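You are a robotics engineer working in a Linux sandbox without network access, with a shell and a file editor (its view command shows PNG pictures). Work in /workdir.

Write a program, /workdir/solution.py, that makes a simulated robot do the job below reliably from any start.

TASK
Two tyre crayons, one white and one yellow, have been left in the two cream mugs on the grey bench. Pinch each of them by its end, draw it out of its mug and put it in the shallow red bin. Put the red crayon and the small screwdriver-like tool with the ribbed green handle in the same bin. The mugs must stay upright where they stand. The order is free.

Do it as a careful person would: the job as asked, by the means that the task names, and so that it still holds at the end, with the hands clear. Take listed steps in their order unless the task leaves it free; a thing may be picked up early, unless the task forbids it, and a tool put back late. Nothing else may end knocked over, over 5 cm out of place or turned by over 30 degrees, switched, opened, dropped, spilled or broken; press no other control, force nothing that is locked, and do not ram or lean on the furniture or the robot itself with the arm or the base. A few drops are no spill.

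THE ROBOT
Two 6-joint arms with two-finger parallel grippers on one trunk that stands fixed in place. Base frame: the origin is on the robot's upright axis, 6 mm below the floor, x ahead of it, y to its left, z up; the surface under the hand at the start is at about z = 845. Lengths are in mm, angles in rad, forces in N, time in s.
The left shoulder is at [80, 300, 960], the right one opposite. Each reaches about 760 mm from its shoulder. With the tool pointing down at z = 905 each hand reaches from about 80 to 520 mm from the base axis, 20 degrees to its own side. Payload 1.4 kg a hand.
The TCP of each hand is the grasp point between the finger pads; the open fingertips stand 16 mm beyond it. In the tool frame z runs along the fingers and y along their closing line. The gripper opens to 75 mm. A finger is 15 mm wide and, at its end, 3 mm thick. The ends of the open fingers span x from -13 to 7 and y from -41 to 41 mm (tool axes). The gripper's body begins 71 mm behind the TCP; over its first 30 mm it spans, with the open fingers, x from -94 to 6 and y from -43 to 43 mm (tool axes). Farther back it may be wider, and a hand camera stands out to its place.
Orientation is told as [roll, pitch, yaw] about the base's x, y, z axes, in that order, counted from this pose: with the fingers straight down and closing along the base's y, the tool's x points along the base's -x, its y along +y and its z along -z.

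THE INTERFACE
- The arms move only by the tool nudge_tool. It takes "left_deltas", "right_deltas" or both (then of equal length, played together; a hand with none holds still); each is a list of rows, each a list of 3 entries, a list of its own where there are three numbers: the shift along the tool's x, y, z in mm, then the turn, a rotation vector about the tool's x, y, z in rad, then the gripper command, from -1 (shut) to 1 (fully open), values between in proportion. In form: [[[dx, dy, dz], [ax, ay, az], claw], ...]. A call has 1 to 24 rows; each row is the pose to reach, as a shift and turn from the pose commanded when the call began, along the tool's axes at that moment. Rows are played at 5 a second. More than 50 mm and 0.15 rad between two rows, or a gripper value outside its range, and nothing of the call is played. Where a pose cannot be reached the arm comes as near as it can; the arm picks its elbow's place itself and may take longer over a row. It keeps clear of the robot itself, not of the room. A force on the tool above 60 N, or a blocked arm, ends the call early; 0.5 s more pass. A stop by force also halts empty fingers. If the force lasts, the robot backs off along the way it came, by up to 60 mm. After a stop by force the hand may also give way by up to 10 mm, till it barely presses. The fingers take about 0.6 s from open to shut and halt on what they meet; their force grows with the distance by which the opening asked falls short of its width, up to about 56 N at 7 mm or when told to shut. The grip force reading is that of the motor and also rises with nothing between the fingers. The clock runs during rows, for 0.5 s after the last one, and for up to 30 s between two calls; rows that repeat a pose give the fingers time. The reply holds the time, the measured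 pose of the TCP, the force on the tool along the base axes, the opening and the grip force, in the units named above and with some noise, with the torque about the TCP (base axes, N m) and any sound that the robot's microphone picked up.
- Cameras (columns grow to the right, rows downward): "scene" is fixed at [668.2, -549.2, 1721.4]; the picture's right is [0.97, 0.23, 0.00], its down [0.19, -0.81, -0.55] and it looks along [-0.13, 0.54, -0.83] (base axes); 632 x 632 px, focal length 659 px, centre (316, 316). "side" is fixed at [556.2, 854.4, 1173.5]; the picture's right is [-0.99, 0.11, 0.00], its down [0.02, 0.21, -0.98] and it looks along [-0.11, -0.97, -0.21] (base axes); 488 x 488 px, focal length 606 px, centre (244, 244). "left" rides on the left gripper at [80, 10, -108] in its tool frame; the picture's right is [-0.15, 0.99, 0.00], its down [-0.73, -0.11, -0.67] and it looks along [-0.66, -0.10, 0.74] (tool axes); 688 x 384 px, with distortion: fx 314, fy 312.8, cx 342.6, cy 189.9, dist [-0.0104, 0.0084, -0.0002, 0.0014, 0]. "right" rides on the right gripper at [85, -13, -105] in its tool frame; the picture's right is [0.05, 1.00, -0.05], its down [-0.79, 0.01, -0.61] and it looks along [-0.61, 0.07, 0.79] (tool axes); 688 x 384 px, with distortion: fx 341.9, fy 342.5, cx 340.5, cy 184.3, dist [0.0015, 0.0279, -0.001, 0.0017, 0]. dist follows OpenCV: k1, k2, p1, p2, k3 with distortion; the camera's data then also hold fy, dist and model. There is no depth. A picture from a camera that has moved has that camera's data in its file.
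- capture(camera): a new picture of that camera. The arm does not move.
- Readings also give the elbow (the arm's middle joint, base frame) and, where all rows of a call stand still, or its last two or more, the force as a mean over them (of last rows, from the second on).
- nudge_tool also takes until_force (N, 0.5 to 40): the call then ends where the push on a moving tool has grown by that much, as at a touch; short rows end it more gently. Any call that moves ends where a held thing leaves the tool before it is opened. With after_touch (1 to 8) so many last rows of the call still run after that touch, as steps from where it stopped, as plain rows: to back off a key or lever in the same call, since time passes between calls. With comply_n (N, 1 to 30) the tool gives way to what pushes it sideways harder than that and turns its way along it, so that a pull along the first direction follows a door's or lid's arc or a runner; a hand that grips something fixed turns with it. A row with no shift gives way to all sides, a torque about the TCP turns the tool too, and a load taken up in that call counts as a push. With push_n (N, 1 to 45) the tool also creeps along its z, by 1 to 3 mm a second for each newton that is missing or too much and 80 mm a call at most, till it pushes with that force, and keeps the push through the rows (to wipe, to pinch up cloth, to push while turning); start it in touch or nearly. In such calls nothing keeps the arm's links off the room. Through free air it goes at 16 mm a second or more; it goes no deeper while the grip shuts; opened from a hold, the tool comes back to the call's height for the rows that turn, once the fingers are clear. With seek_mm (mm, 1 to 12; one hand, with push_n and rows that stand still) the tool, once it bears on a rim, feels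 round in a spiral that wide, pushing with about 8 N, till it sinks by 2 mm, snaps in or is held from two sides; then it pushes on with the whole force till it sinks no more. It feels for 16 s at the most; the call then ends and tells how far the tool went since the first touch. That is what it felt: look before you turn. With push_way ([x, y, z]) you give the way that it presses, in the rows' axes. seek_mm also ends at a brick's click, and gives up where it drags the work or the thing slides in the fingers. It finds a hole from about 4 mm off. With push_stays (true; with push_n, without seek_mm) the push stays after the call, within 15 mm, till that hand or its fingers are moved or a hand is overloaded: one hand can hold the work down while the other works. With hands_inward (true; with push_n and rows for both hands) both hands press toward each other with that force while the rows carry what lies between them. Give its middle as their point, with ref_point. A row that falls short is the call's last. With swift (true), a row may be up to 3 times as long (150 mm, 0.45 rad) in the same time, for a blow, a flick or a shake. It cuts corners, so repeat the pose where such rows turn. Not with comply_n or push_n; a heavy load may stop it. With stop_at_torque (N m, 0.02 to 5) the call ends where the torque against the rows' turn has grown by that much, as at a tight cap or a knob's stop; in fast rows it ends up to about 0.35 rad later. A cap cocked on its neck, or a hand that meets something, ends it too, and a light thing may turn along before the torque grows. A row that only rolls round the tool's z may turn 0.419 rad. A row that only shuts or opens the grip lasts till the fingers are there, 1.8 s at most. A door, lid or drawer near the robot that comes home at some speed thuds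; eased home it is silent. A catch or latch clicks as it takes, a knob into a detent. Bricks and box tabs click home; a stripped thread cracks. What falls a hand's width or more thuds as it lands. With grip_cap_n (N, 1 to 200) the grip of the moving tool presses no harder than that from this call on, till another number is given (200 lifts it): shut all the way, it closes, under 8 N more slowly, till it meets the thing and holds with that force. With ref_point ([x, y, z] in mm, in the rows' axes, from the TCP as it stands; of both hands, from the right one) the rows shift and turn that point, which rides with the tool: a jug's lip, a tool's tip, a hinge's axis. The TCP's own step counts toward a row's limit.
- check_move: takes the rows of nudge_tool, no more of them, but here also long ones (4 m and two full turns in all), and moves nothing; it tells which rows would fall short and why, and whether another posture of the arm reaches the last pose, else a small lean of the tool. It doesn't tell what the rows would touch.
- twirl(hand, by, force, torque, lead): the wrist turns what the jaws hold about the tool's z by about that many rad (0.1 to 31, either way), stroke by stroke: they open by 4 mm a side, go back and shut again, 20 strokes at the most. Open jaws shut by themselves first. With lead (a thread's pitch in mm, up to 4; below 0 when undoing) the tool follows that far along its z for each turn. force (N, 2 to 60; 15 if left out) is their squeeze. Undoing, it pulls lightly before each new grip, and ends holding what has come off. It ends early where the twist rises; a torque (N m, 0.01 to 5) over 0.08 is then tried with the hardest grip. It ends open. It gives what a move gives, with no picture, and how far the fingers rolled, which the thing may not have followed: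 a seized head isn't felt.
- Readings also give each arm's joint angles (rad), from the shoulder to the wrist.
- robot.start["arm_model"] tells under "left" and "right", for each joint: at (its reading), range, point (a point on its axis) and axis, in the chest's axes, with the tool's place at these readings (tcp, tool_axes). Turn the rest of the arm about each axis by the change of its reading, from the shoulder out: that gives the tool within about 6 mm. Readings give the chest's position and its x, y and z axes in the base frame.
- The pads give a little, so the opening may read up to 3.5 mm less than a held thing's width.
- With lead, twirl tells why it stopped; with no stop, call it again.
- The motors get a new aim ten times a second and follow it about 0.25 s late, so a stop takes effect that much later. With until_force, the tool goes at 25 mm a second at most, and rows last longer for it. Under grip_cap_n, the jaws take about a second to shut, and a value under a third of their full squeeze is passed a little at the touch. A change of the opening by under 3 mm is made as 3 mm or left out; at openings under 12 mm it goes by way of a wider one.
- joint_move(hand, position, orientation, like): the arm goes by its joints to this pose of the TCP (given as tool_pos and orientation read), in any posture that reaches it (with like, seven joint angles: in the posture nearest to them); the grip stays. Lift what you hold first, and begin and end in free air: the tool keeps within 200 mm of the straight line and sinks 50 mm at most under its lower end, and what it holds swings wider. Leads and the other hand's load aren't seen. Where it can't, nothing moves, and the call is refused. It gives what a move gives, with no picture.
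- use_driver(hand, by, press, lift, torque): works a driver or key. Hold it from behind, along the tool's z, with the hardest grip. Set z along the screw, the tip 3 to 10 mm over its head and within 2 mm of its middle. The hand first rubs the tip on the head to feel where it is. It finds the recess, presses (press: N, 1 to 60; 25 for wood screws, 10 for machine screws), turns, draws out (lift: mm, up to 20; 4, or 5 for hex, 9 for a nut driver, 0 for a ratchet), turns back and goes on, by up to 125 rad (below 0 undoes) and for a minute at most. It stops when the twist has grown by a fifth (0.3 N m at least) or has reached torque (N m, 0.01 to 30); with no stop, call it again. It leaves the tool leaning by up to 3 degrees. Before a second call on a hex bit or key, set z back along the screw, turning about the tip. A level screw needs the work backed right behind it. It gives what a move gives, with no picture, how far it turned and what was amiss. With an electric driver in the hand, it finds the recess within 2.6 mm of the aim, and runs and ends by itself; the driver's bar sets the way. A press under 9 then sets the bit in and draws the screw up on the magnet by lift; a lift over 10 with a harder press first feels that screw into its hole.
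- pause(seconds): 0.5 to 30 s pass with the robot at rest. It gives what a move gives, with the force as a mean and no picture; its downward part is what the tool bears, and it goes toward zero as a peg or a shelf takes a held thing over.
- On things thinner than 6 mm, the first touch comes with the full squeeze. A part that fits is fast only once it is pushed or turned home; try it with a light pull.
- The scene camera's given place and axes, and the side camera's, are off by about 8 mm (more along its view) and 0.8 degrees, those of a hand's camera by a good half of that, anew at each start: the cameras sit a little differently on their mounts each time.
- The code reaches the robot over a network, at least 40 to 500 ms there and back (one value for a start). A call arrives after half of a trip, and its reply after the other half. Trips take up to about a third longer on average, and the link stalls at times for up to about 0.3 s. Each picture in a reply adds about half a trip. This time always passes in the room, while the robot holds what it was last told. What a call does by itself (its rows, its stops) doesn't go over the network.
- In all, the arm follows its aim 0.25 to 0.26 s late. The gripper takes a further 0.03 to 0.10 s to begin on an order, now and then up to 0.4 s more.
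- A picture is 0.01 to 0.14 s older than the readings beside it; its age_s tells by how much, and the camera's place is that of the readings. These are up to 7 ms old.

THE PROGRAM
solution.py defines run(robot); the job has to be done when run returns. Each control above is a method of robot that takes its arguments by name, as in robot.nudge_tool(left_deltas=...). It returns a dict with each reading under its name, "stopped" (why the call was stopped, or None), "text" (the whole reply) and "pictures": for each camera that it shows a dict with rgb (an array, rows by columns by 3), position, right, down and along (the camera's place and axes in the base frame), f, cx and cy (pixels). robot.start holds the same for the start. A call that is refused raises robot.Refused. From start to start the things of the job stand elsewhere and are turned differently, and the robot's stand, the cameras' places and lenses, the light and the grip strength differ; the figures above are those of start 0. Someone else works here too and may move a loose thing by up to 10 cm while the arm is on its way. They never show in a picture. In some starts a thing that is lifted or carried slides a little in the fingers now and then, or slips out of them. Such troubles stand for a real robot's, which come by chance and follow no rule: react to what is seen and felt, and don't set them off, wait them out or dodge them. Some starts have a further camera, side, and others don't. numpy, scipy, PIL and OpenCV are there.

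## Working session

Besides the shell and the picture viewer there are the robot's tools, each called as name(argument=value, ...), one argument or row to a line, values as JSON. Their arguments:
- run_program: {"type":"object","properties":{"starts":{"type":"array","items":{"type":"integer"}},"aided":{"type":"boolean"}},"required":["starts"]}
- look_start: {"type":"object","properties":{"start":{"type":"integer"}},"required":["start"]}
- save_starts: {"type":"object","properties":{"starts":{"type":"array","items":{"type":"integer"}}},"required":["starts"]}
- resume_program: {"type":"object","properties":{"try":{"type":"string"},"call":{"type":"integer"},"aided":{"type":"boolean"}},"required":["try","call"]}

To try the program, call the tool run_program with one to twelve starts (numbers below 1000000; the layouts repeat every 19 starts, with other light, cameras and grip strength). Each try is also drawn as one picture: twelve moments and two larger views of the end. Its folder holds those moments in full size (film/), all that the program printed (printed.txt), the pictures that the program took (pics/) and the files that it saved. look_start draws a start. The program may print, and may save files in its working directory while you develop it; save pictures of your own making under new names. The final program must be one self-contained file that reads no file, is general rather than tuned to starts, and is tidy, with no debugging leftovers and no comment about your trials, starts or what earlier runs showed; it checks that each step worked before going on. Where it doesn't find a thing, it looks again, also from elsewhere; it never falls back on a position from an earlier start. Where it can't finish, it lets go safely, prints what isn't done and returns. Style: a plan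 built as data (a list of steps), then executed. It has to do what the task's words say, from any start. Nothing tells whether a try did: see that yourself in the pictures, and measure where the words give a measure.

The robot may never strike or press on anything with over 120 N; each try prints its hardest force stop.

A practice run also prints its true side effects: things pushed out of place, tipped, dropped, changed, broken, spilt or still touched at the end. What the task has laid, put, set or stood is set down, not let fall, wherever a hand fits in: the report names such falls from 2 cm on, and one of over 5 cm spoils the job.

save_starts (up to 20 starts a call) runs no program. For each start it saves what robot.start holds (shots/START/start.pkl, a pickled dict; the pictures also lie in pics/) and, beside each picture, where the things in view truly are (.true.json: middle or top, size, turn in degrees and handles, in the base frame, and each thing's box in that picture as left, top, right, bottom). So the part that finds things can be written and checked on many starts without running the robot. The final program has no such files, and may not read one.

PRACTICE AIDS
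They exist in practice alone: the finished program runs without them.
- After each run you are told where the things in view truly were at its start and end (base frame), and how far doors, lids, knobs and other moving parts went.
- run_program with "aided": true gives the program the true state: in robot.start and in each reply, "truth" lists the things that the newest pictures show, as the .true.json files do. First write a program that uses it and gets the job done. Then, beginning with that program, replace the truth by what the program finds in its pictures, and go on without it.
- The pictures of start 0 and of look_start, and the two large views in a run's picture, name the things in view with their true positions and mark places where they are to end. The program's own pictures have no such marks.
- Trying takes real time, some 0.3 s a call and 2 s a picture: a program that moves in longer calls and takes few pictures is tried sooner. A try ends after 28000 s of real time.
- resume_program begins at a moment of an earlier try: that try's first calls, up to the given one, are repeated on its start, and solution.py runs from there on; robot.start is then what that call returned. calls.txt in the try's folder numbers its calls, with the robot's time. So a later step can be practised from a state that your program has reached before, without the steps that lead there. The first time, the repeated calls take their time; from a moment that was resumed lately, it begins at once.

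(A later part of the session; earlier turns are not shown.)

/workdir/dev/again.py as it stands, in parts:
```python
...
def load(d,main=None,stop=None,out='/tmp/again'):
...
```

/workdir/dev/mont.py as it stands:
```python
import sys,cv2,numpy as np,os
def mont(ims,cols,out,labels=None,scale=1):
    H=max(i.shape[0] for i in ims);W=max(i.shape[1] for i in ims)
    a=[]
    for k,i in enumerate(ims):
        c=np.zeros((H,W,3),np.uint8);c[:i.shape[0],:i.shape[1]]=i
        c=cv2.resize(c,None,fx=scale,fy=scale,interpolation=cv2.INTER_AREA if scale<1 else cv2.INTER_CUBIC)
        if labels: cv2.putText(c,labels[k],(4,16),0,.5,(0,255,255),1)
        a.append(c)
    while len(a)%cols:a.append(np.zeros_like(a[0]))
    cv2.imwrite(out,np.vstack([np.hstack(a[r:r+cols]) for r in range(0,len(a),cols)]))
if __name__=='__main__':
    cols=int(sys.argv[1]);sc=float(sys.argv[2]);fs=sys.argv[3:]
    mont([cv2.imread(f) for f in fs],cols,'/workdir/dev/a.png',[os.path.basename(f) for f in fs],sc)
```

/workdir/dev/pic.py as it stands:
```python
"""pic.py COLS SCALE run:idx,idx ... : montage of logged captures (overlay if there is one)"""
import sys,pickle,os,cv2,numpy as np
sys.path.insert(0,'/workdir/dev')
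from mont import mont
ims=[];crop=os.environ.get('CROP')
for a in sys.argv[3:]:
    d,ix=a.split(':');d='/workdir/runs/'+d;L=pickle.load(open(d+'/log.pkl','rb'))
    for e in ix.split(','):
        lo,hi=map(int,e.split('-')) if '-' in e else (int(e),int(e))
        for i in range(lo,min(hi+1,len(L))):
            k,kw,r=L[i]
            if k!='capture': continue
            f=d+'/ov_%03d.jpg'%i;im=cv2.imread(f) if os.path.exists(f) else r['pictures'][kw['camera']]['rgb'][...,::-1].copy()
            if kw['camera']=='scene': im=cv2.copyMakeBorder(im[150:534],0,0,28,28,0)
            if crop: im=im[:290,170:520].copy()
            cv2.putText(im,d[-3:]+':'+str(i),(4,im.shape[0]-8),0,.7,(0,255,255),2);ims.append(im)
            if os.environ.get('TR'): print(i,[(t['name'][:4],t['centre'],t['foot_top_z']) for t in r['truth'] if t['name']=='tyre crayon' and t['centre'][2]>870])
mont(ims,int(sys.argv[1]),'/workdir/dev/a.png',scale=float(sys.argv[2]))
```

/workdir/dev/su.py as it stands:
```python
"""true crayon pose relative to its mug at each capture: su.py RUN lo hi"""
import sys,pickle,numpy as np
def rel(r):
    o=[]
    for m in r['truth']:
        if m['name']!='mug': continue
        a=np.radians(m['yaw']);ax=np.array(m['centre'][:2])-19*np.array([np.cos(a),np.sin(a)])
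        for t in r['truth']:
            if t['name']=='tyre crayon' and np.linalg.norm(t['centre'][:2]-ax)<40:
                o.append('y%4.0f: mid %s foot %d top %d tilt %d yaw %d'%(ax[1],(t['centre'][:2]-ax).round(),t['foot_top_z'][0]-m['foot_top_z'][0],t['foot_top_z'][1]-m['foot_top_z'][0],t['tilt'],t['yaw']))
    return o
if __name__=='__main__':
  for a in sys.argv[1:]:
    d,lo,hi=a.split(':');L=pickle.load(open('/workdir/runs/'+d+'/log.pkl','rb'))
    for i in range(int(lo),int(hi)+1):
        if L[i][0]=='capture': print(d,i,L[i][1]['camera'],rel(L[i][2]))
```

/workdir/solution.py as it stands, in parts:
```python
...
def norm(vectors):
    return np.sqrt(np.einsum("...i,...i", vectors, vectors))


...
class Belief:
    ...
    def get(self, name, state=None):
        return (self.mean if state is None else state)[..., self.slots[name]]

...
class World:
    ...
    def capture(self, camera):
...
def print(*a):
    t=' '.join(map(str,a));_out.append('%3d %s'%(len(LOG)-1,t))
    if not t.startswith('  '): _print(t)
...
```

```bash
cd /workdir && cat dev/src/25_arm.py; cat dev/rows.py; cat dev/tr.py
```

```text
# --------------------------------------------------------------------------------- arms

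class Arm:
    """Kinematics and motion of one arm, in terms of what its motors read.

    A posture is: base yaw, shoulder, elbow, wrist pitch, wrist side tilt, roll.
    """
    FRICTION = np.array([0.004, 0.012, 0.003, 0.002, 0.004, 0.005])    # lag of a moving joint
    GIVE = 0.0014 * np.array([[0, 7.8, 0, 0, 0, 0], [0, 4.6, 4.6, 0, 0, 0], [0, 1.3, 1.3, 3.0, 0, 0]])
    LOWEST = np.array([-1.6, -1.3, 0.74, -1.47, -1.4, -2.0])
    HIGHEST = np.array([1.6, 1.9, 2.85, 1.47, 1.4, 2.0])
    REST = np.array([0.0, -0.65, 2.05, 0.95, 0, 0])                    # these two for the right arm
    OUTLOOKS = np.array([[0.45, -0.25, 1.65, 1.3, 0, 0], [-0.05, 0.05, 1.35, 1.42, 0, -0.3],
                         [0.6, 0.5, 0.85, 1.4, 0, 0.5]])
    STRETCH = np.array([0, 0.5, -1, 0.5, 0, 0])                        # straightens the elbow
    MAX_WIDTH, MAX_ROWS = 75.0, 24

    def __init__(self, robot, name):
        self.robot, self.name = robot, name
        model, chest = robot.start["arm_model"][name], robot.start["chest position"]
        base, shoulder, _, elbow, pitch, tilt, roll = np.array(model["point"]) + chest
        roll_axis, forearm = np.array(model["axis"][6]), pitch - elbow
        wrist = roll + roll_axis * ((tilt - roll) @ roll_axis)
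        self.base = np.array([base[0], base[1], shoulder[2]])
        self.offset = norm(shoulder - self.base)
        self.links = norm(np.array([elbow - shoulder, forearm, wrist - pitch]))
        self.crook = model["at"][1] + model["at"][3] - np.arctan2(norm(forearm[:2]), forearm[2])
        self.wrist = np.array(model["tool_axes"]) @ (wrist - model["tcp"] - chest)
        mirror = [-1, 1, 1, 1, -1, -1] if name == "left" else 1
        self.rest, self.outlooks = self.REST * mirror, self.OUTLOOKS * mirror
        self.read(robot.start)
        self.camera = spot(inverse(self.forward(self.posture)), robot.start["pictures"][name]["position"])
        self.aim, self.opening = self.posture, min(self.width, self.MAX_WIDTH)
        self.astray = False     # whether the robot's own aim may differ from the one kept here

    def slopes(self, posture):
        """The angles of upper arm, forearm and last link from the upright."""
        return np.cumsum(posture[..., 1:4], -1) - [0, self.crook, 0]

    def sag(self, posture):
        """About how far each joint gives under the arm's weight."""
        return np.sin(self.slopes(posture)) @ self.GIVE

    def joints(self, posture):
        """The places of the elbow and of the two wrist joints."""
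        slopes, yaw = self.slopes(posture), posture[..., :1]
        out = self.offset + np.cumsum(np.sin(slopes) * self.links, -1)
        up = np.cumsum(np.cos(slopes) * self.links, -1)
        return self.base + np.stack([out * np.cos(yaw), out * np.sin(yaw), up], -1)

    def forward(self, posture):
        yaw, shoulder, elbow, pitch, tilt, roll = np.moveaxis(posture, -1, 0)
        rotation = turn(Z, yaw) @ turn(Y, shoulder + elbow + pitch) @ turn(X, tilt) @ turn(Z, roll)
        return pose(rotation, self.joints(posture)[..., 2, :] - rotation @ self.wrist)

    def backward(self, tool):
        """The posture for a tool pose; the elbow comes out straight where it is too far."""
        wrist = spot(tool, self.wrist) - self.base
        yaw = np.arctan2(wrist[..., 1], wrist[..., 0])
        rest = turn(Z, -yaw) @ tool[..., :3, :3]
        slope = np.arctan2(rest[..., 0, 2], rest[..., 2, 2]) % (2 * np.pi)
        tilt = -np.arcsin(np.clip(rest[..., 1, 2], -1, 1))
        roll = np.arctan2(rest[..., 1, 0], rest[..., 1, 1])
        upper, fore, last = self.links
        out = norm(wrist[..., :2]) - self.offset - last * np.sin(slope)
        up = wrist[..., 2] - last * np.cos(slope)
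        bend = np.arccos(np.clip((out**2 + up**2 - upper**2 - fore**2) / (2 * upper * fore), -1, 1))
        shoulder = np.arctan2(out, up) - np.arctan2(fore * np.sin(bend), upper + fore * np.cos(bend))
        elbow = bend + self.crook
        return np.stack([yaw, shoulder, elbow, slope - shoulder - elbow, tilt, roll], -1)

    def slack(self, posture):
        """How far the posture is from the nearest joint limit; below 0 it is out of reach."""
        return np.minimum(posture - self.LOWEST, self.HIGHEST - posture).min(-1)

    def read(self, reply):
        rotation = Rotation.from_euler("xyz", reply[f"{self.name}_orientation"]).as_matrix()
        self.posture = self.backward(pose(rotation @ TOOL_DOWN, reply[f"{self.name}_tool_pos"]))
        self.width, self.angles = reply[f"{self.name}_gripper_width"], reply[f"{self.name}_joint angles"]

    def play(self, aims, openings=None, **options):
        """Sends one row for each aim."""
        openings = np.broadcast_to(self.opening if openings is None else openings, len(aims))
        for first in range(0, len(aims), self.MAX_ROWS):
            batch = slice(first, first + self.MAX_ROWS)
            steps = inverse(self.forward(self.aim)) @ self.forward(np.array(aims[batch]))
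            rows = [[step[:3, 3].tolist(), Rotation.from_matrix(step[:3, :3]).as_rotvec().tolist(),
                     float(2 * opening / self.MAX_WIDTH - 1)]
                    for step, opening in zip(steps, openings[batch])]
            reply = self.robot.nudge_tool(**{f"{self.name}_deltas": rows}, **options)
            self.read(reply)
            self.aim, self.opening = aims[batch][-1], openings[batch][-1]
            if reply["stopped"] or "out of reach" in reply["text"]:
                self.aim, self.astray = self.posture, True
                print("   ASTRAY", reply["stopped"], [l for l in reply["text"].split("\n") if "reach" in l])  #DEV
            if self.astray:
                self.anchor()
            if reply["stopped"]:
                raise Trouble(f"the {self.name} arm was stopped: {reply['stopped']}")

    def anchor(self):
        """Gives the arm an absolute aim where it stands, so that rows count from a known pose."""
        tool = self.forward(self.posture)
        orientation = Rotation.from_matrix(tool[:3, :3] @ TOOL_DOWN).as_euler("xyz")
        with suppress(self.robot.Refused):
            reply = self.robot.joint_move(hand=self.name, position=tool[:3, 3].tolist(),
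                                          orientation=orientation.tolist(), like=list(self.angles))
            self.aim, self.astray = self.posture, False
            self.read(reply)

    def grip(self, opening, force=200):
        self.play([self.aim] * 2, opening, grip_cap_n=force)

    def lead(self):
        """How far each joint's aim is ahead of it, less the stretch that a nearly straight arm leaves out."""
        ahead, limit = self.aim - self.posture, 2 * self.FRICTION[2]
        return ahead + self.STRETCH * (ahead[2] - np.clip(ahead[2], -limit, limit))

    def follow(self, postures, pace=30.0, opening=None):
        """Moves through the postures at about pace mm a row, leading each joint by its lag."""
        overstretch = lack(np.asarray(postures)[:, 2:3], self.LOWEST[2] - 0.04)
        path = np.vstack([self.posture, postures - overstretch * self.STRETCH])
        if self.slack(path[1:]).min() < -0.045:
            raise Trouble(f"the {self.name} arm cannot reach that far")
        tools = self.forward(path)
        steps = inverse(tools[:-1]) @ tools[1:]
        lengths = np.maximum(norm(steps[:, :3, 3]), 350 * Rotation.from_matrix(steps[:, :3, :3]).magnitude())
        way = np.concatenate([[0], np.cumsum(lengths + 1e-6)])
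        count = int(way[-1] / pace) + 3
        speeds = np.minimum(np.minimum(np.arange(count) + 1, count - np.arange(count)), 3)
        shares = np.concatenate([[0], np.cumsum(speeds)]) / speeds.sum()
        rows = np.stack([np.interp(shares * way[-1], way, joint) for joint in path.T], -1)
        lead = np.clip(self.lead(), -2 * self.FRICTION, 2 * self.FRICTION)
        aims = [self.posture + lead]
        for before, after in zip(rows, rows[1:]):
            wanted = np.sign(after - before) * self.FRICTION
            lacking = np.where((wanted - lead) * wanted > 0, wanted - lead, 0)
            lead = lead + lacking * ramp(np.abs(after - before), 0, 0.003)
            aims.append(after + lead)
        self.play(aims, opening)

    def settle(self, posture, tolerance=1.0):
        """Works off what friction has left of the way there, mainly with the light wrist joints."""
        goal, ease = self.forward(posture)[:3, 3], np.array([0.3, 0.35, 0.5, 1, 1, 0])
        for _ in range(5):
            places = self.forward(self.posture + 1e-3 * ease * np.eye(7, 6, -1))[:, :3, 3]
            error, slopes = goal - places[0], (places[1:] - places[0]) / 1e-3
            if _ == 0: e0 = error  #DEV
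            if norm(error) < tolerance or np.abs(self.lead()).max() > 0.035:
                break
            change = ease * (slopes @ np.linalg.solve(slopes.T @ slopes + 50**2 * np.eye(3), error))
            self.play([self.aim + np.clip(change, -0.025, 0.025)])
        print("   settle", _, e0.round(1), (goal - self.forward(self.posture)[:3, 3]).round(1), (1000 * (self.aim - self.posture)).round())  #DEV


"""rows.py RUN lo hi: commanded change vs measured change per call (base axes)"""
import sys,pickle,numpy as np
from scipy.spatial.transform import Rotation as R
np.set_printoptions(precision=1,suppress=True)
L=pickle.load(open('/workdir/runs/'+sys.argv[1]+'/log.pkl','rb'));prev=L[0][2]
for i,(k,kw,r) in enumerate(L):
    if k=='capture' or not i: continue
    if int(sys.argv[2])<=i<=int(sys.argv[3]) and k=='nudge_tool':
        h='left' if 'left_deltas' in kw else 'right';rows=kw[h+'_deltas'];M=R.from_euler('xyz',prev[h+'_orientation']).as_matrix()@np.diag([-1,1,-1])
        p=np.array(r[h+'_tool_pos']);dq=1000*(np.array(r[h+'_joint angles'])-prev[h+'_joint angles'])[[0,1,3,4,5,6]]
        t=['%s%s'%(t['name'][0],[int(c) for c in t['centre']]) for t in r.get('truth',[]) if np.linalg.norm(t['centre']-p)<110]
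        print(i,len(rows),'cmd',M@rows[-1][0],'got',p-prev[h+'_tool_pos'],'dq',dq.round().astype(int),'el %.2f'%r[h+'_joint angles'][3],'w',r[h+'_gripper_width'],*t)
    prev=r
"""truth changes along an aided log, merged with the notes"""
import sys,pickle,numpy as np,re,glob,os
sys.path.insert(0,'/workdir/dev')
from su import rel
def lines(d,full=False):
    L=pickle.load(open(d+'/log.pkl','rb'));out=[];seen=[]
    for i,(k,kw,r) in enumerate(L):
        if k not in('capture','start'):
            for l in r['text'].split('\n'):
                if re.search('sound|heard|thud',l): out.append((i,'%3d !!! %s'%(i,l[:100])))
            continue
        for t in r.get('truth',[]):
            if t['name'] in('mug','parts bin','oil filter'):
                c=np.array(t['centre']);m=sorted([s for s in seen if s[0]==t['name'] and np.linalg.norm(s[1]-c)<(50 if 'oil' in s[0] else 130)],key=lambda s:np.linalg.norm(s[1]-c))
                if not m: seen.append([t['name'],c])
                elif np.linalg.norm(m[0][1]-c)>2.5: out.append((i,'%3d !!! %s moved %s'%(i,t['name'],c-m[0][1])));m[0][1]=c
    N=[l.rstrip() for l in open(d+'/notes.txt') if l[:3].strip().isdigit()]
    for j,l in enumerate(N):
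        i=int(l[:3]);r=L[i][2]
        if not full and ('settle' in l or 'watch' in l): continue
        if 'EST' in l and 'truth' in r: l+=' true '+' '.join(x[6:] for x in rel(r) if abs(float(x[1:5])-float(l.split('@')[1]))<40)
        if 'HELD' in l and 'truth' in r:
            e=np.array(l.split('[')[1].strip(']').split(),float);c=[np.array(t['centre'])-e for t in r['truth'] if t['name'] in('tyre crayon','valve core driver')]
            if c: l='%3d    HELD true-est %s'%(i,min(c,key=np.linalg.norm))
        out.append((i,l.replace("'",'')))
    return sorted(out,key=lambda o:o[0])
if __name__=='__main__':
    lo,hi=(map(int,sys.argv[2:4]) if sys.argv[2:] else (0,9999))
    ds=sorted(glob.glob('/workdir/runs/'+sys.argv[1]+('' if 'start' in sys.argv[1] else '*')))
    for d in ds:
        for i,l in lines(d,bool(sys.argv[2:])):
            if lo<=i<=hi and re.search(os.environ.get('G',''),l): print((d.split('start')[1]+':' if len(ds)>1 else '')+re.sub(r'(?<=\S) +',' ',l.strip()).replace('. ',' ').replace('.]',']'))
```

```bash
cd /workdir && python3 dev/rows.py 032_start133 74 84; python3 dev/rows.py 032_start137 169 178; python3 dev/pic.py 2 0.8 032_start133:73,80 032_start137:170,175; grep -h "^FIRM" runs/02[3-9]_*/solution.py runs/03*/solution.py | sort | uniq -c
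```

```text
74 1 cmd [-0.9 -0.4 -0.2] got [ 0.2 -0.3  0.3] dq [ 0 -2  1 -2  0  0] el 0.76 w 15.4 p[660, 54, 870] t[682, 64, 886]
75 1 cmd [-1.1 -0.1 -0.5] got [-0.5 -0.5 -1.3] dq [ 0  2  2 -1  0  0] el 0.77 w 15.4 p[660, 54, 870] t[682, 64, 885]
76 1 cmd [-0.6  0.3  0.7] got [0.3 1.1 0.8] dq [-2 -2  0  1  0 -2] el 0.77 w 15.4 p[660, 54, 870] t[681, 64, 885]
77 1 cmd [-0.9 -0.7 -0. ] got [-0.6 -1.4 -0.3] dq [ 3  0 -2  0  0  2] el 0.76 w 15.4 p[660, 54, 870] t[681, 64, 885]
78 2 cmd [-0.  0. -0.] got [0.5 1.3 0.1] dq [-1  0  0  0  0 -2] el 0.76 w 16.0 p[660, 54, 870] t[681, 64, 885]
79 6 cmd [  1.5 -10.9  -8.5] got [-2.2 -9.1 -5.1] dq [ 15   2  21 -27   5  18] el 0.79 w 14.4 p[660, 54, 870] t[682, 56, 877]
82 2 cmd [-0. -0. -0.] got [ 0.   0.1 -0.1] dq [0 0 0 0 0 0] el 0.79 w 24.4 p[660, 54, 870] t[674, 58, 856]
83 9 cmd [-22.1  21.2  70.7] got [-22.6  19.   58.5] dq [ -14 -156   48  118   -1   -9] el 0.83 w 24.4 p[660, 54, 870]
84 24 cmd [-289.3  223.8  121. ] got [-286.5  227.9  126.9] dq [ -354 -1293  1031    65   148  1559] el 1.86 w 24.4
169 7 cmd [ -0.9  -0.9 -15.8] got [  0.4  -0.3 -16.6] dq [ -4  -2  68 -69 -10  -4] el 1.01 w 16.0 p[577, 0, 857] t[597, -2, 844] t[542, 3, 884]
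171 1 cmd [ 1.  -0.9 -3. ] got [ 0.5 -0.4 -2.7] dq [ -1   0  12 -13  -2   0] el 1.02 w 16.0 p[577, 0, 857] t[597, -2, 844] t[542, 3, 881]
172 2 cmd [0. 0. 0.] got [ 0.5 -0.1 -1.7] dq [-2  0  6 -7 -3  0] el 1.02 w 16.5 p[577, 0, 857] t[597, -2, 844] t[542, 2, 881]
173 7 cmd [ 12.4   1.7 -19.3] got [ 12.6   1.3 -12.6] dq [-14  70 -77   7  -7  -2] el 0.95 w 16.2 p[577, 0, 857] t[597, -2, 844] t[550, 2, 873]
174 7 cmd [ 11.3   0.7 -15.8] got [ 10.2   3.  -12.9] dq [ -7  52 -42 -19  -9 -10] el 0.91 w 0.0 p[577, 0, 857] t[597, -2, 844] t[561, -4, 844]
177 2 cmd [-0. -0.  0.] got [-0.2  0.3  0.2] dq [0 0 2 0 0 0] el 0.91 w 24.1 p[577, 0, 857] t[597, -2, 844] t[561, -4, 844]
178 9 cmd [-27.9   2.9  69.1] got [-25.3   2.5  60.7] dq [  33 -117  -30  150   17   26] el 0.88 w 24.1 p[577, 0, 857] t[561, -4, 844]
     10 FIRM, LIGHT = 22.0, 2.0                 # squeeze to carry a thing, and to let it turn between the pads
     28 FIRM, LIGHT = 22.0, 4.0                 # squeeze to carry a thing, and to let it turn between the pads
```

View /workdir/dev/a.png

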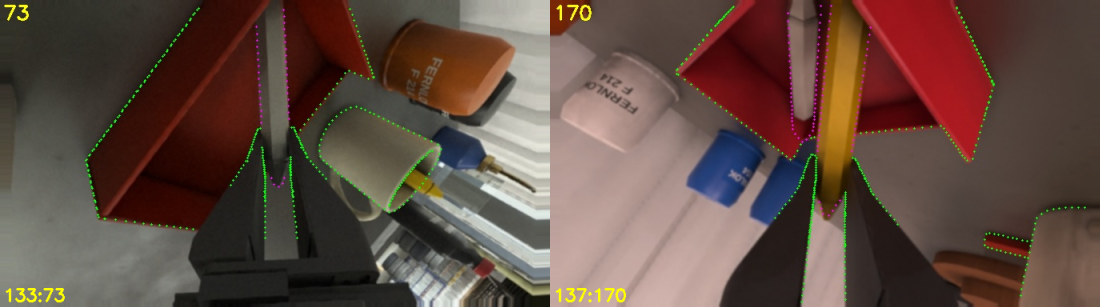

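```bash
cd /workdir && cat dev/mk_swing.py; cat dev/again.py | head -30; cat dev/swings.py; ls runs | tail -32 | tr '\n' ' '
```

```text
import pickle,sys
C={}
for d,i in (('026_start114',204),('026_start118',155),('023_start19',162),('022_start0',156)):
    L=pickle.load(open('/workdir/runs/'+d+'/log.pkl','rb'));h=list(L[i][1])[0][:-7]
    C[d]=(h,list(L[i][2][h+'_tool_pos']),L[i][1],L[i+1][1])
open('/workdir/solution.py','w').write('''import numpy as np
C=%r
def run(robot):
    h,p,a,b=min(C.values(),key=lambda c:np.linalg.norm(np.subtract(robot.start[c[0]+'_tool_pos'],c[1])))
    def show(r): print(np.subtract(r[h+'_tool_pos'],p).round(),r[h+'_force'],r[h+'_gripper_width'],r[h+'_finger_force'],[(t['name'][:4],t['centre'],t.get('tilt')) for t in r['truth'] if t['name']=='parts bin' or t['name']=='tyre crayon' and t['centre'][2]>860],r['stopped'])
    robot.capture(camera=h)
    a['grip_cap_n']=%s
    show(robot.nudge_tool(**a));show(robot.nudge_tool(**b))
'''%(C,sys.argv[1]))
"""python3 again.py RUN [main.py]: replays a logged run through the present code, in /tmp/again"""
import sys,pickle,glob,os,shutil
os.environ['OMP_NUM_THREADS']=os.environ['OPENBLAS_NUM_THREADS']='1'
class Played:
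    class Refused(Exception): pass
    def __init__(s,d,g,stop=None): s.L=pickle.load(open('/workdir/runs/'+d+'/log.pkl','rb'));s.start=s.L[0][2];s.i=0;s.g=g;s.last=s.start;s.stop=stop
    def sync(s):
        L=s.g['LOG'];L[:]=[None]*s.i
    def capture(s,camera):
        s.i+=1
        while s.L[s.i][0]!='capture': s.last=s.L[s.i][2];s.i+=1
        if s.stop and s.i>s.stop: raise KeyboardInterrupt
        for a in s.g['W'].arms.values(): a.read(s.last)
        s.sync();return s.L[s.i][2]
    def __getattr__(s,k):
        def f(**kw):
            j=s.i+1
            if 'grip_cap_n' in kw:
                while j<len(s.L) and s.L[j][0]!='capture' and 'grip_cap_n' not in s.L[j][1]: j+=1
            if j<len(s.L) and s.L[j][0]!='capture' and ('grip_cap_n' in s.L[j][1])==('grip_cap_n' in kw): s.i=j;s.last=s.L[j][2]
            s.sync();return s.last
        return f
def load(d,main=None,stop=None,out='/tmp/again'):
    rec=open('/workdir/dev/rec.py').read().replace("pickle.dump(LOG,open('log.pkl','wb'));","")
    src=''.join(open(f).read() for f in sorted(glob.glob('/workdir/dev/src/*.py'))+([main] if main else []))+rec
    shutil.rmtree(out,ignore_errors=True);os.makedirs(out);os.chdir(out);open('sol.py','w').write(src)
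    g={'__name__':'__main__'};exec(compile(src,out+'/sol.py','exec'),g)
    init=g['World'].__init__
    def hook(s,*a): init(s,*a);g['W']=s
    g['World'].__init__=hook
"""swings.py PREFIX...: how the swings went"""
import sys,glob,re,pickle,numpy as np,os
R=[]
for a in sys.argv[1:]:
  for d in sorted(glob.glob('/workdir/runs/'+a+'*')):
    if not os.path.exists(d+'/notes.txt'): continue
    N=[l.rstrip() for l in open(d+'/notes.txt') if l[:3].strip().isdigit()];L=pickle.load(open(d+'/log.pkl','rb'))
    for i,(k,kw,r) in enumerate(L):
        if k=='nudge_tool' and kw.get('grip_cap_n',99)<5:
            lay=[l for l in N if 'laying' in l and int(l[:3])<i][-1];p=np.array(lay.split('[')[1].strip(']').split(),float);sw=float(lay.split()[5])
            name=[l for l in N if ' pinch ' in l and int(l[:3])<i][-1].split()[2]
            s=[l for l in N if ('settle' in l or 'ASTRAY' in l) and int(l[:3])>i][0]
            e=np.array(s.split('[')[1].split(']')[0].split(),float) if 'settle' in s else np.full(3,np.nan)
            B=[[np.array(t['centre']) for t in x[2].get('truth',[]) if t['name']=='parts bin'] for x in L[i:i+14]];B=[b[0] for b in B if b]
            h=list(kw)[0][:-7]
            R.append((abs(p[3]),sw,p[4],name,e[2],max(np.linalg.norm(b-B[0]) for b in B),d[14:],i,r[h+'_finger_force'],L[i+1][2][h+'_finger_force'],L[i-1][2].get(h+'_gripper_width',0),r[h+'_gripper_width'],L[i+1][2][h+'_gripper_width']))
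for r in sorted(R):
    if r[1]>=float(os.environ.get('M',15)): print('bank %.2f swing %2.0f pitch %5.2f %-6s dz %5.1f bin %2.0f %s:%d F %.1f %.1f w %.1f %.1f %.1f'%r)
024_start106 024_start107 024_start109 024_start110 024_start111 025_start108 026_start112 026_start113 026_start114 026_start115 026_start116 026_start117 026_start118 026_start122 026_start126 026_start128 027_start114 028_start118 029_start113 030_start126 031_start126 032_start133 032_start135 032_start136 032_start137 032_start141 032_start144 032_start145 032_start146 032_start147 032_start152 x024_start108 
```

```bash
cd /workdir && G='laying|JAM|left the tool|!!!' python3 dev/tr.py 032 | cut -c1-110 | grep -v "swing 0" | grep -v "the arm was\|arm was stopped"
```

```text
133:62 laying cost 39 swing 20 fall 14 [20.37 -2.12 3.86 0.64 -0.63 0.29 0 ]
133:79 ASTRAY stopped in row 6 (left hand): the held thing left the tool; the commanded pose is now the measur
133:154 laying cost 68 swing 33 fall 15 [-24.97 -2.05 -0.82 0.77 -0.88 0.3 0 ]
133:191 ASTRAY stopped in row 8 (right hand): the held thing left the tool; the commanded pose is now the meas
133:241 laying cost 54 swing 15 fall 15 [ 5.99 -1.93 3.93 0.66 -0.56 0.3 0 ]
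135:146 laying cost 31 swing 21 fall 13 [ -5.13 -25.21 -0.08 0.58 -0.61 0.25 0 ]
135:161 !!! parts bin moved [-3 -1 0]
135:203 laying cost 35 swing 18 fall 12 [-5.95 21.95 3.14 -0.62 0.6 0.28 0.01]
135:219 !!! parts bin moved [3 0 0]
136:96 laying cost 22 swing 21 fall 4 [-15.75 4.4 -0.61 0.01 -0.45 0.08 0 ]
137:114 laying cost 31 swing 24 fall 11 [-14.91 -1.4 0.65 0.53 -0.64 0.23 0 ]
137:162 laying cost 29 swing 34 fall 9 [16.75 -2.03 3.86 -0.4 -0.76 0.17 0.06]
137:174 ASTRAY stopped in row 7 (right hand): the held thing left the tool; the commanded pose is now the meas
137:190 laying cost 46 swing 22 fall 10 [6.41 3.34 0.69 0.08 0.62 0.23 0.02]
141:101 laying cost 32 swing 15 fall 13 [19.94 1.21 2.39 -0.6 -0.53 0.27 0 ]
141:177 laying cost 24 swing 8 fall 9 [-15.35 2.75 -0.63 0.22 -0.32 0.18 0.02]
141:222 !!! parts bin moved [-4 -3 0]
144:58 laying cost 23 swing 30 fall 3 [12.87 7.3 3.67 -0.17 -0.59 0.07 0.01]
144:71 ASTRAY stopped in row 7 (left hand): the held thing left the tool; the commanded pose is now the measur
144:144 laying cost 18 swing 22 fall 3 [ 2.12 -25.78 3.14 0.08 -0.49 0.11 0 ]
144:148 laying cost 23 swing 10 fall 7 [ 2.99 -26.73 3.14 0.32 -0.38 0.21 0.01]
144:201 !!! parts bin moved [0 3 0]
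145:100 laying cost 53 swing 9 fall 17 [-16.88 -1.84 -0.82 -0.77 -0.45 0.3 1.95]
145:123 !!! parts bin moved [-1 3 0]
145:268 laying cost 35 swing 36 fall 11 [-3.46 8.15 -0.5 -0.49 -0.85 0.23 0 ]
145:285 !!! parts bin moved [ -9 -12 0]
145:302 laying cost 27 swing 5 fall 12 [ 3.46 2.46 2.86 0.47 -0.39 0.3 2.27]
145:331 laying cost 56 swing 41 fall 12 [ 6.5 -26.49 -0.05 -0.29 0.87 0.15 6.18]
145:347 !!! parts bin moved [ 3 -1 0]
146:102 laying cost 36 swing 15 fall 15 [-8.3 9.54 -0.43 -0.51 -0.55 0.3 0 ]
146:151 laying cost 28 swing 24 fall 12 [ 4.2 -26.65 3.05 0.56 -0.65 0.23 0 ]
146:217 laying cost 42 swing 29 fall 7 [ -1.63 -27.03 -0.04 -0.4 0.67 0.17 0 ]
146:232 JAM 15.0
146:233 !!! parts bin moved [10 -2 0]
147:65 laying cost 37 swing 24 fall 14 [-14.9 3.22 -0.64 -0.55 -0.69 0.27 0 ]
147:140 laying cost 35 swing 13 fall 15 [ 9.29 -1.6 2.83 0.52 -0.52 0.3 0 ]
147:164 ASTRAY stopped in row 9 (right hand): the held thing left the tool; the commanded pose is now the meas
147:180 ASTRAY stopped in row 10 (right hand): the held thing left the tool; the commanded pose is now the mea
147:228 ASTRAY stopped in row 9 (left hand): the held thing left the tool; the commanded pose is now the measu
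147:246 laying cost 40 swing 54 fall 3 [ 2.19 -21.89 3.16 0.06 -1 0.05 0 ]
147:260 JAM 17.0
152:113 laying cost 38 swing 18 fall 14 [15.4 -2.06 3.95 0.64 -0.6 0.28 0 ]
152:197 laying cost 52 swing 37 fall 13 [-23.4 -1.17 -0.78 0.77 -0.91 0.26 0 ]
152:261 laying cost 69 swing 16 fall 16 [ 6.71 -2.56 3.91 0.66 -0.58 0.3 1.37]
152:275 !!! parts bin moved [5 5 0]
```

```bash
cd /workdir && cat > dev/mk_swing.py <<'EOF'
import pickle,sys
C={}
for d,lo in (('026_start114',203),('026_start118',154),('032_start133',70),('032_start137',165),('032_start144',60),('032_start145',270),('032_start146',220)):
    L=pickle.load(open('/workdir/runs/'+d+'/log.pkl','rb'))
    i=next(i for i in range(lo,len(L)) if L[i][0]=='nudge_tool' and L[i][1].get('grip_cap_n',99)<5)
    h=list(L[i][1])[0][:-7];rest=[]
    for k,kw,r in L[i+1:]:
        if k!='nudge_tool' or 'grip_cap_n' in kw: break
        rest.append(kw)
    print(d,'resume at',i-1,len(rest))
    C[d]=(h,list(map(float,L[i][2][h+'_tool_pos'])),L[i][1],rest[:3])
open('/workdir/solution.py','w').write('''import numpy as np
C=%r
def run(robot):
    h,p,a,b=min(C.values(),key=lambda c:np.linalg.norm(np.subtract(robot.start[c[0]+'_tool_pos'],c[1])))
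    def show(r): print(np.subtract(r[h+'_tool_pos'],p).round(),r[h+'_gripper_width'],r[h+'_finger_force'],[(t['name'][:4],t['centre']) for t in r['truth'] if t['name']=='parts bin' or t['name']=='tyre crayon' and np.linalg.norm(np.subtract(t['centre'],p))<90],bool(r['stopped']))
    robot.capture(camera=h)
    a['grip_cap_n']=%s
    show(robot.nudge_tool(**a))
    for kw in b: show(robot.nudge_tool(**kw))
'''%(C,sys.argv[1]))
EOF
python3 dev/mk_swing.py 3; sed -n 76,80p runs/032_start133/calls.txt | cut -c1-150
```

```text
026_start114 resume at 203 1
026_start118 resume at 154 1
032_start133 resume at 77 1
032_start137 resume at 171 2
032_start144 resume at 68 2
032_start145 resume at 279 4
032_start146 resume at 228 3
76 127.7 s nudge_tool
77 128.7 s nudge_tool
78 129.8 s nudge_tool
79 132.1 s nudge_tool
80 133.1 s joint_move
```

resume_program(
  try="032_start133",
  call=77,
  aided=true,
)

```text
start 133: the program ran to its end; ended at 133 s after 3 calls; force stops 0; side effects: spares10 is still touched; picture: runs/033_start133/film.png
truly, at the start (base frame, mm): tyre crayon middle [516.0, 230.0, 854.0], turned -119.0 degrees; parts bin middle [660.0, 54.0, 870.0], turned -5.0 degrees; tyre crayon middle [593.0, 195.0, 910.0], turned 82.0 degrees; valve core driver middle [716.0, -286.0, 856.0], turned -143.0 degrees; tyre crayon middle [698.0, -120.0, 909.0], turned -87.0 degrees; mug middle [612.0, 189.0, 893.0], turned 10.0 degrees; mug middle [677.0, -110.0, 893.0], turned -160.0 degrees; funnel middle [407.0, -516.0, 908.0], turned 63.0 degrees; brake disc middle [542.0, 530.0, 868.0], turned -106.0 degrees; motor oil bottle middle [657.0, -576.0, 957.0], turned 102.0 degrees; oil filter middle [786.0, 210.0, 892.0], turned -91.0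 degrees; lid middle [657.0, -576.0, 1061.0], turned 102.0 degrees
truly, at the end (base frame, mm): tyre crayon middle [516.0, 230.0, 854.0], turned -119.0 degrees; parts bin middle [660.0, 54.0, 870.0], turned -5.0 degrees; tyre crayon middle [683.0, 57.0, 878.0], turned -148.0 degrees; valve core driver middle [716.0, -286.0, 856.0], turned -143.0 degrees; tyre crayon middle [698.0, -120.0, 909.0], turned -87.0 degrees; mug middle [612.0, 189.0, 893.0], turned 10.0 degrees; mug middle [677.0, -110.0, 893.0], turned -160.0 degrees; oil filter middle [825.0, 105.0, 892.0], turned -49.0 degrees; oil filter middle [855.0, -7.0, 892.0], turned -90.0 degrees; oil filter middle [786.0, 210.0, 892.0], turned -91.0 degrees; oil filter middle [809.0, -112.0, 892.0], turned -117.0 degrees; funnel middle [407.0, -516.0, 908.0], turned 63.0 degrees; oil filter middle [840.0, -215.0, 892.0], turned -57.0 degrees
[-0. -1. -0.] 16.0 6.0 [('part', [660.0, 54.0, 870.0]), ('tyre', [681.0, 64.0, 885.0])] False
[ -2. -10.  -6.] 14.4 6.0 [('part', [660.0, 54.0, 870.0]), ('tyre', [683.0, 57.0, 878.0])] False
```

resume_program(
  try="032_start137",
  call=171,
  aided=true,
)

```text
start 137: the program ran to its end; ended at 286 s after 4 calls; force stops 0; side effects: none; picture: runs/034_start137/film.png
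truly, at the start (base frame, mm): tyre crayon middle [509.0, 271.0, 842.0], turned 174.0 degrees; parts bin middle [577.0, 0.0, 857.0], turned -178.0 degrees; tyre crayon middle [468.0, 203.0, 893.0], turned -170.0 degrees; valve core driver middle [484.0, -241.0, 844.0], turned -155.0 degrees; tyre crayon middle [646.0, -169.0, 892.0], turned 27.0 degrees; mug middle [468.0, 191.0, 881.0], turned -102.0 degrees; mug middle [644.0, -188.0, 881.0], turned -84.0 degrees; funnel middle [516.0, -507.0, 896.0], turned 65.0 degrees; oil filter middle [733.0, -287.0, 880.0], turned -128.0 degrees; brake disc middle [589.0, 495.0, 856.0], turned -149.0 degrees; motor oil bottle middle [591.0, -614.0, 945.0], turned 72.0 degrees; lid middle [591.0, -614.0, 1049.0], turned 72.0 degrees; oil filter middle [800.0, -163.0, 880.0], turned -124.0 degrees; oil can middle [732.0, -531.0, 926.0], turned -74.0 degrees
truly, at the end (base frame, mm): tyre crayon middle [509.0, 271.0, 842.0], turned 174.0 degrees; parts bin middle [577.0, 0.0, 857.0], turned -178.0 degrees; tyre crayon middle [597.0, -2.0, 844.0], turned -139.0 degrees; valve core driver middle [484.0, -241.0, 844.0], turned -155.0 degrees; tyre crayon middle [556.0, 5.0, 844.0], turned 47.0 degrees; mug middle [468.0, 191.0, 881.0], turned -102.0 degrees; mug middle [645.0, -187.0, 881.0], turned -84.0 degrees; oil filter middle [789.0, 157.0, 880.0], turned -131.0 degrees; oil filter middle [800.0, -163.0, 880.0], turned -124.0 degrees; oil filter middle [860.0, -56.0, 880.0], turned -61.0 degrees; oil filter middle [870.0, 91.0, 880.0], turned -126.0 degrees; oil filter middle [733.0, -287.0, 880.0], turned -128.0 degrees; brake disc middle [589.0, 495.0, 856.0], turned -149.0 degrees
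[0. 0. 1.] 16.5 6.1 [('part', [577.0, 0.0, 857.0]), ('tyre', [597.0, -2.0, 844.0]), ('tyre', [543.0, 2.0, 881.0])] False
[ 13.   1. -12.] 16.2 4.8 [('part', [577.0, 0.0, 857.0]), ('tyre', [597.0, -2.0, 844.0]), ('tyre', [551.0, 2.0, 873.0])] False
[ 20.   2. -27.] 0.0 2.7 [('part', [577.0, 0.0, 857.0]), ('tyre', [597.0, -2.0, 844.0]), ('tyre', [556.0, 5.0, 844.0])] True
```

resume_program(
  try="026_start114",
  call=203,
  aided=true,
)

```text
start 114: the program ran to its end; ended at 396 s after 3 calls; force stops 0; side effects: crayon is still touched; picture: runs/035_start114/film.png
truly, at the start (base frame, mm): tyre crayon middle [516.0, 230.0, 854.0], turned -119.0 degrees; parts bin middle [660.0, 54.0, 870.0], turned -5.0 degrees; tyre crayon middle [587.0, 175.0, 908.0], turned -104.0 degrees; valve core driver middle [716.0, -286.0, 856.0], turned -143.0 degrees; tyre crayon middle [699.0, -119.0, 909.0], turned -83.0 degrees; mug middle [612.0, 189.0, 893.0], turned 10.0 degrees; mug middle [677.0, -110.0, 893.0], turned -160.0 degrees; funnel middle [407.0, -516.0, 908.0], turned 63.0 degrees; brake disc middle [542.0, 530.0, 868.0], turned -106.0 degrees; motor oil bottle middle [657.0, -576.0, 957.0], turned 102.0 degrees; oil filter middle [786.0, 210.0, 892.0], turned -91.0 degrees; lid middle [657.0, -576.0, 1061.0], turned 102.0 degrees
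truly, at the end (base frame, mm): tyre crayon middle [516.0, 230.0, 854.0], turned -119.0 degrees; parts bin middle [675.0, 63.0, 870.0], turned -8.0 degrees; tyre crayon middle [697.0, 51.0, 856.0], turned -149.0 degrees; valve core driver middle [716.0, -286.0, 856.0], turned -143.0 degrees; tyre crayon middle [665.0, 65.0, 887.0], turned -80.0 degrees; mug middle [613.0, 189.0, 893.0], turned 11.0 degrees; mug middle [678.0, -110.0, 893.0], turned -160.0 degrees; oil filter middle [825.0, 105.0, 892.0], turned -49.0 degrees; oil filter middle [855.0, -7.0, 892.0], turned -90.0 degrees; oil filter middle [809.0, -112.0, 892.0], turned -117.0 degrees; oil filter middle [786.0, 210.0, 892.0], turned -91.0 degrees; oil filter middle [840.0, -215.0, 892.0], turned -57.0 degrees; brake disc middle [542.0, 530.0, 868.0], turned -106.0 degrees
[-0.  1. -0.] 16.2 6.0 [('part', [660.0, 53.0, 870.0]), ('tyre', [605.0, 54.0, 892.0])] False
[ 63.   7. -10.] 16.5 5.9 [('part', [675.0, 63.0, 870.0]), ('tyre', [665.0, 65.0, 887.0])] False
```

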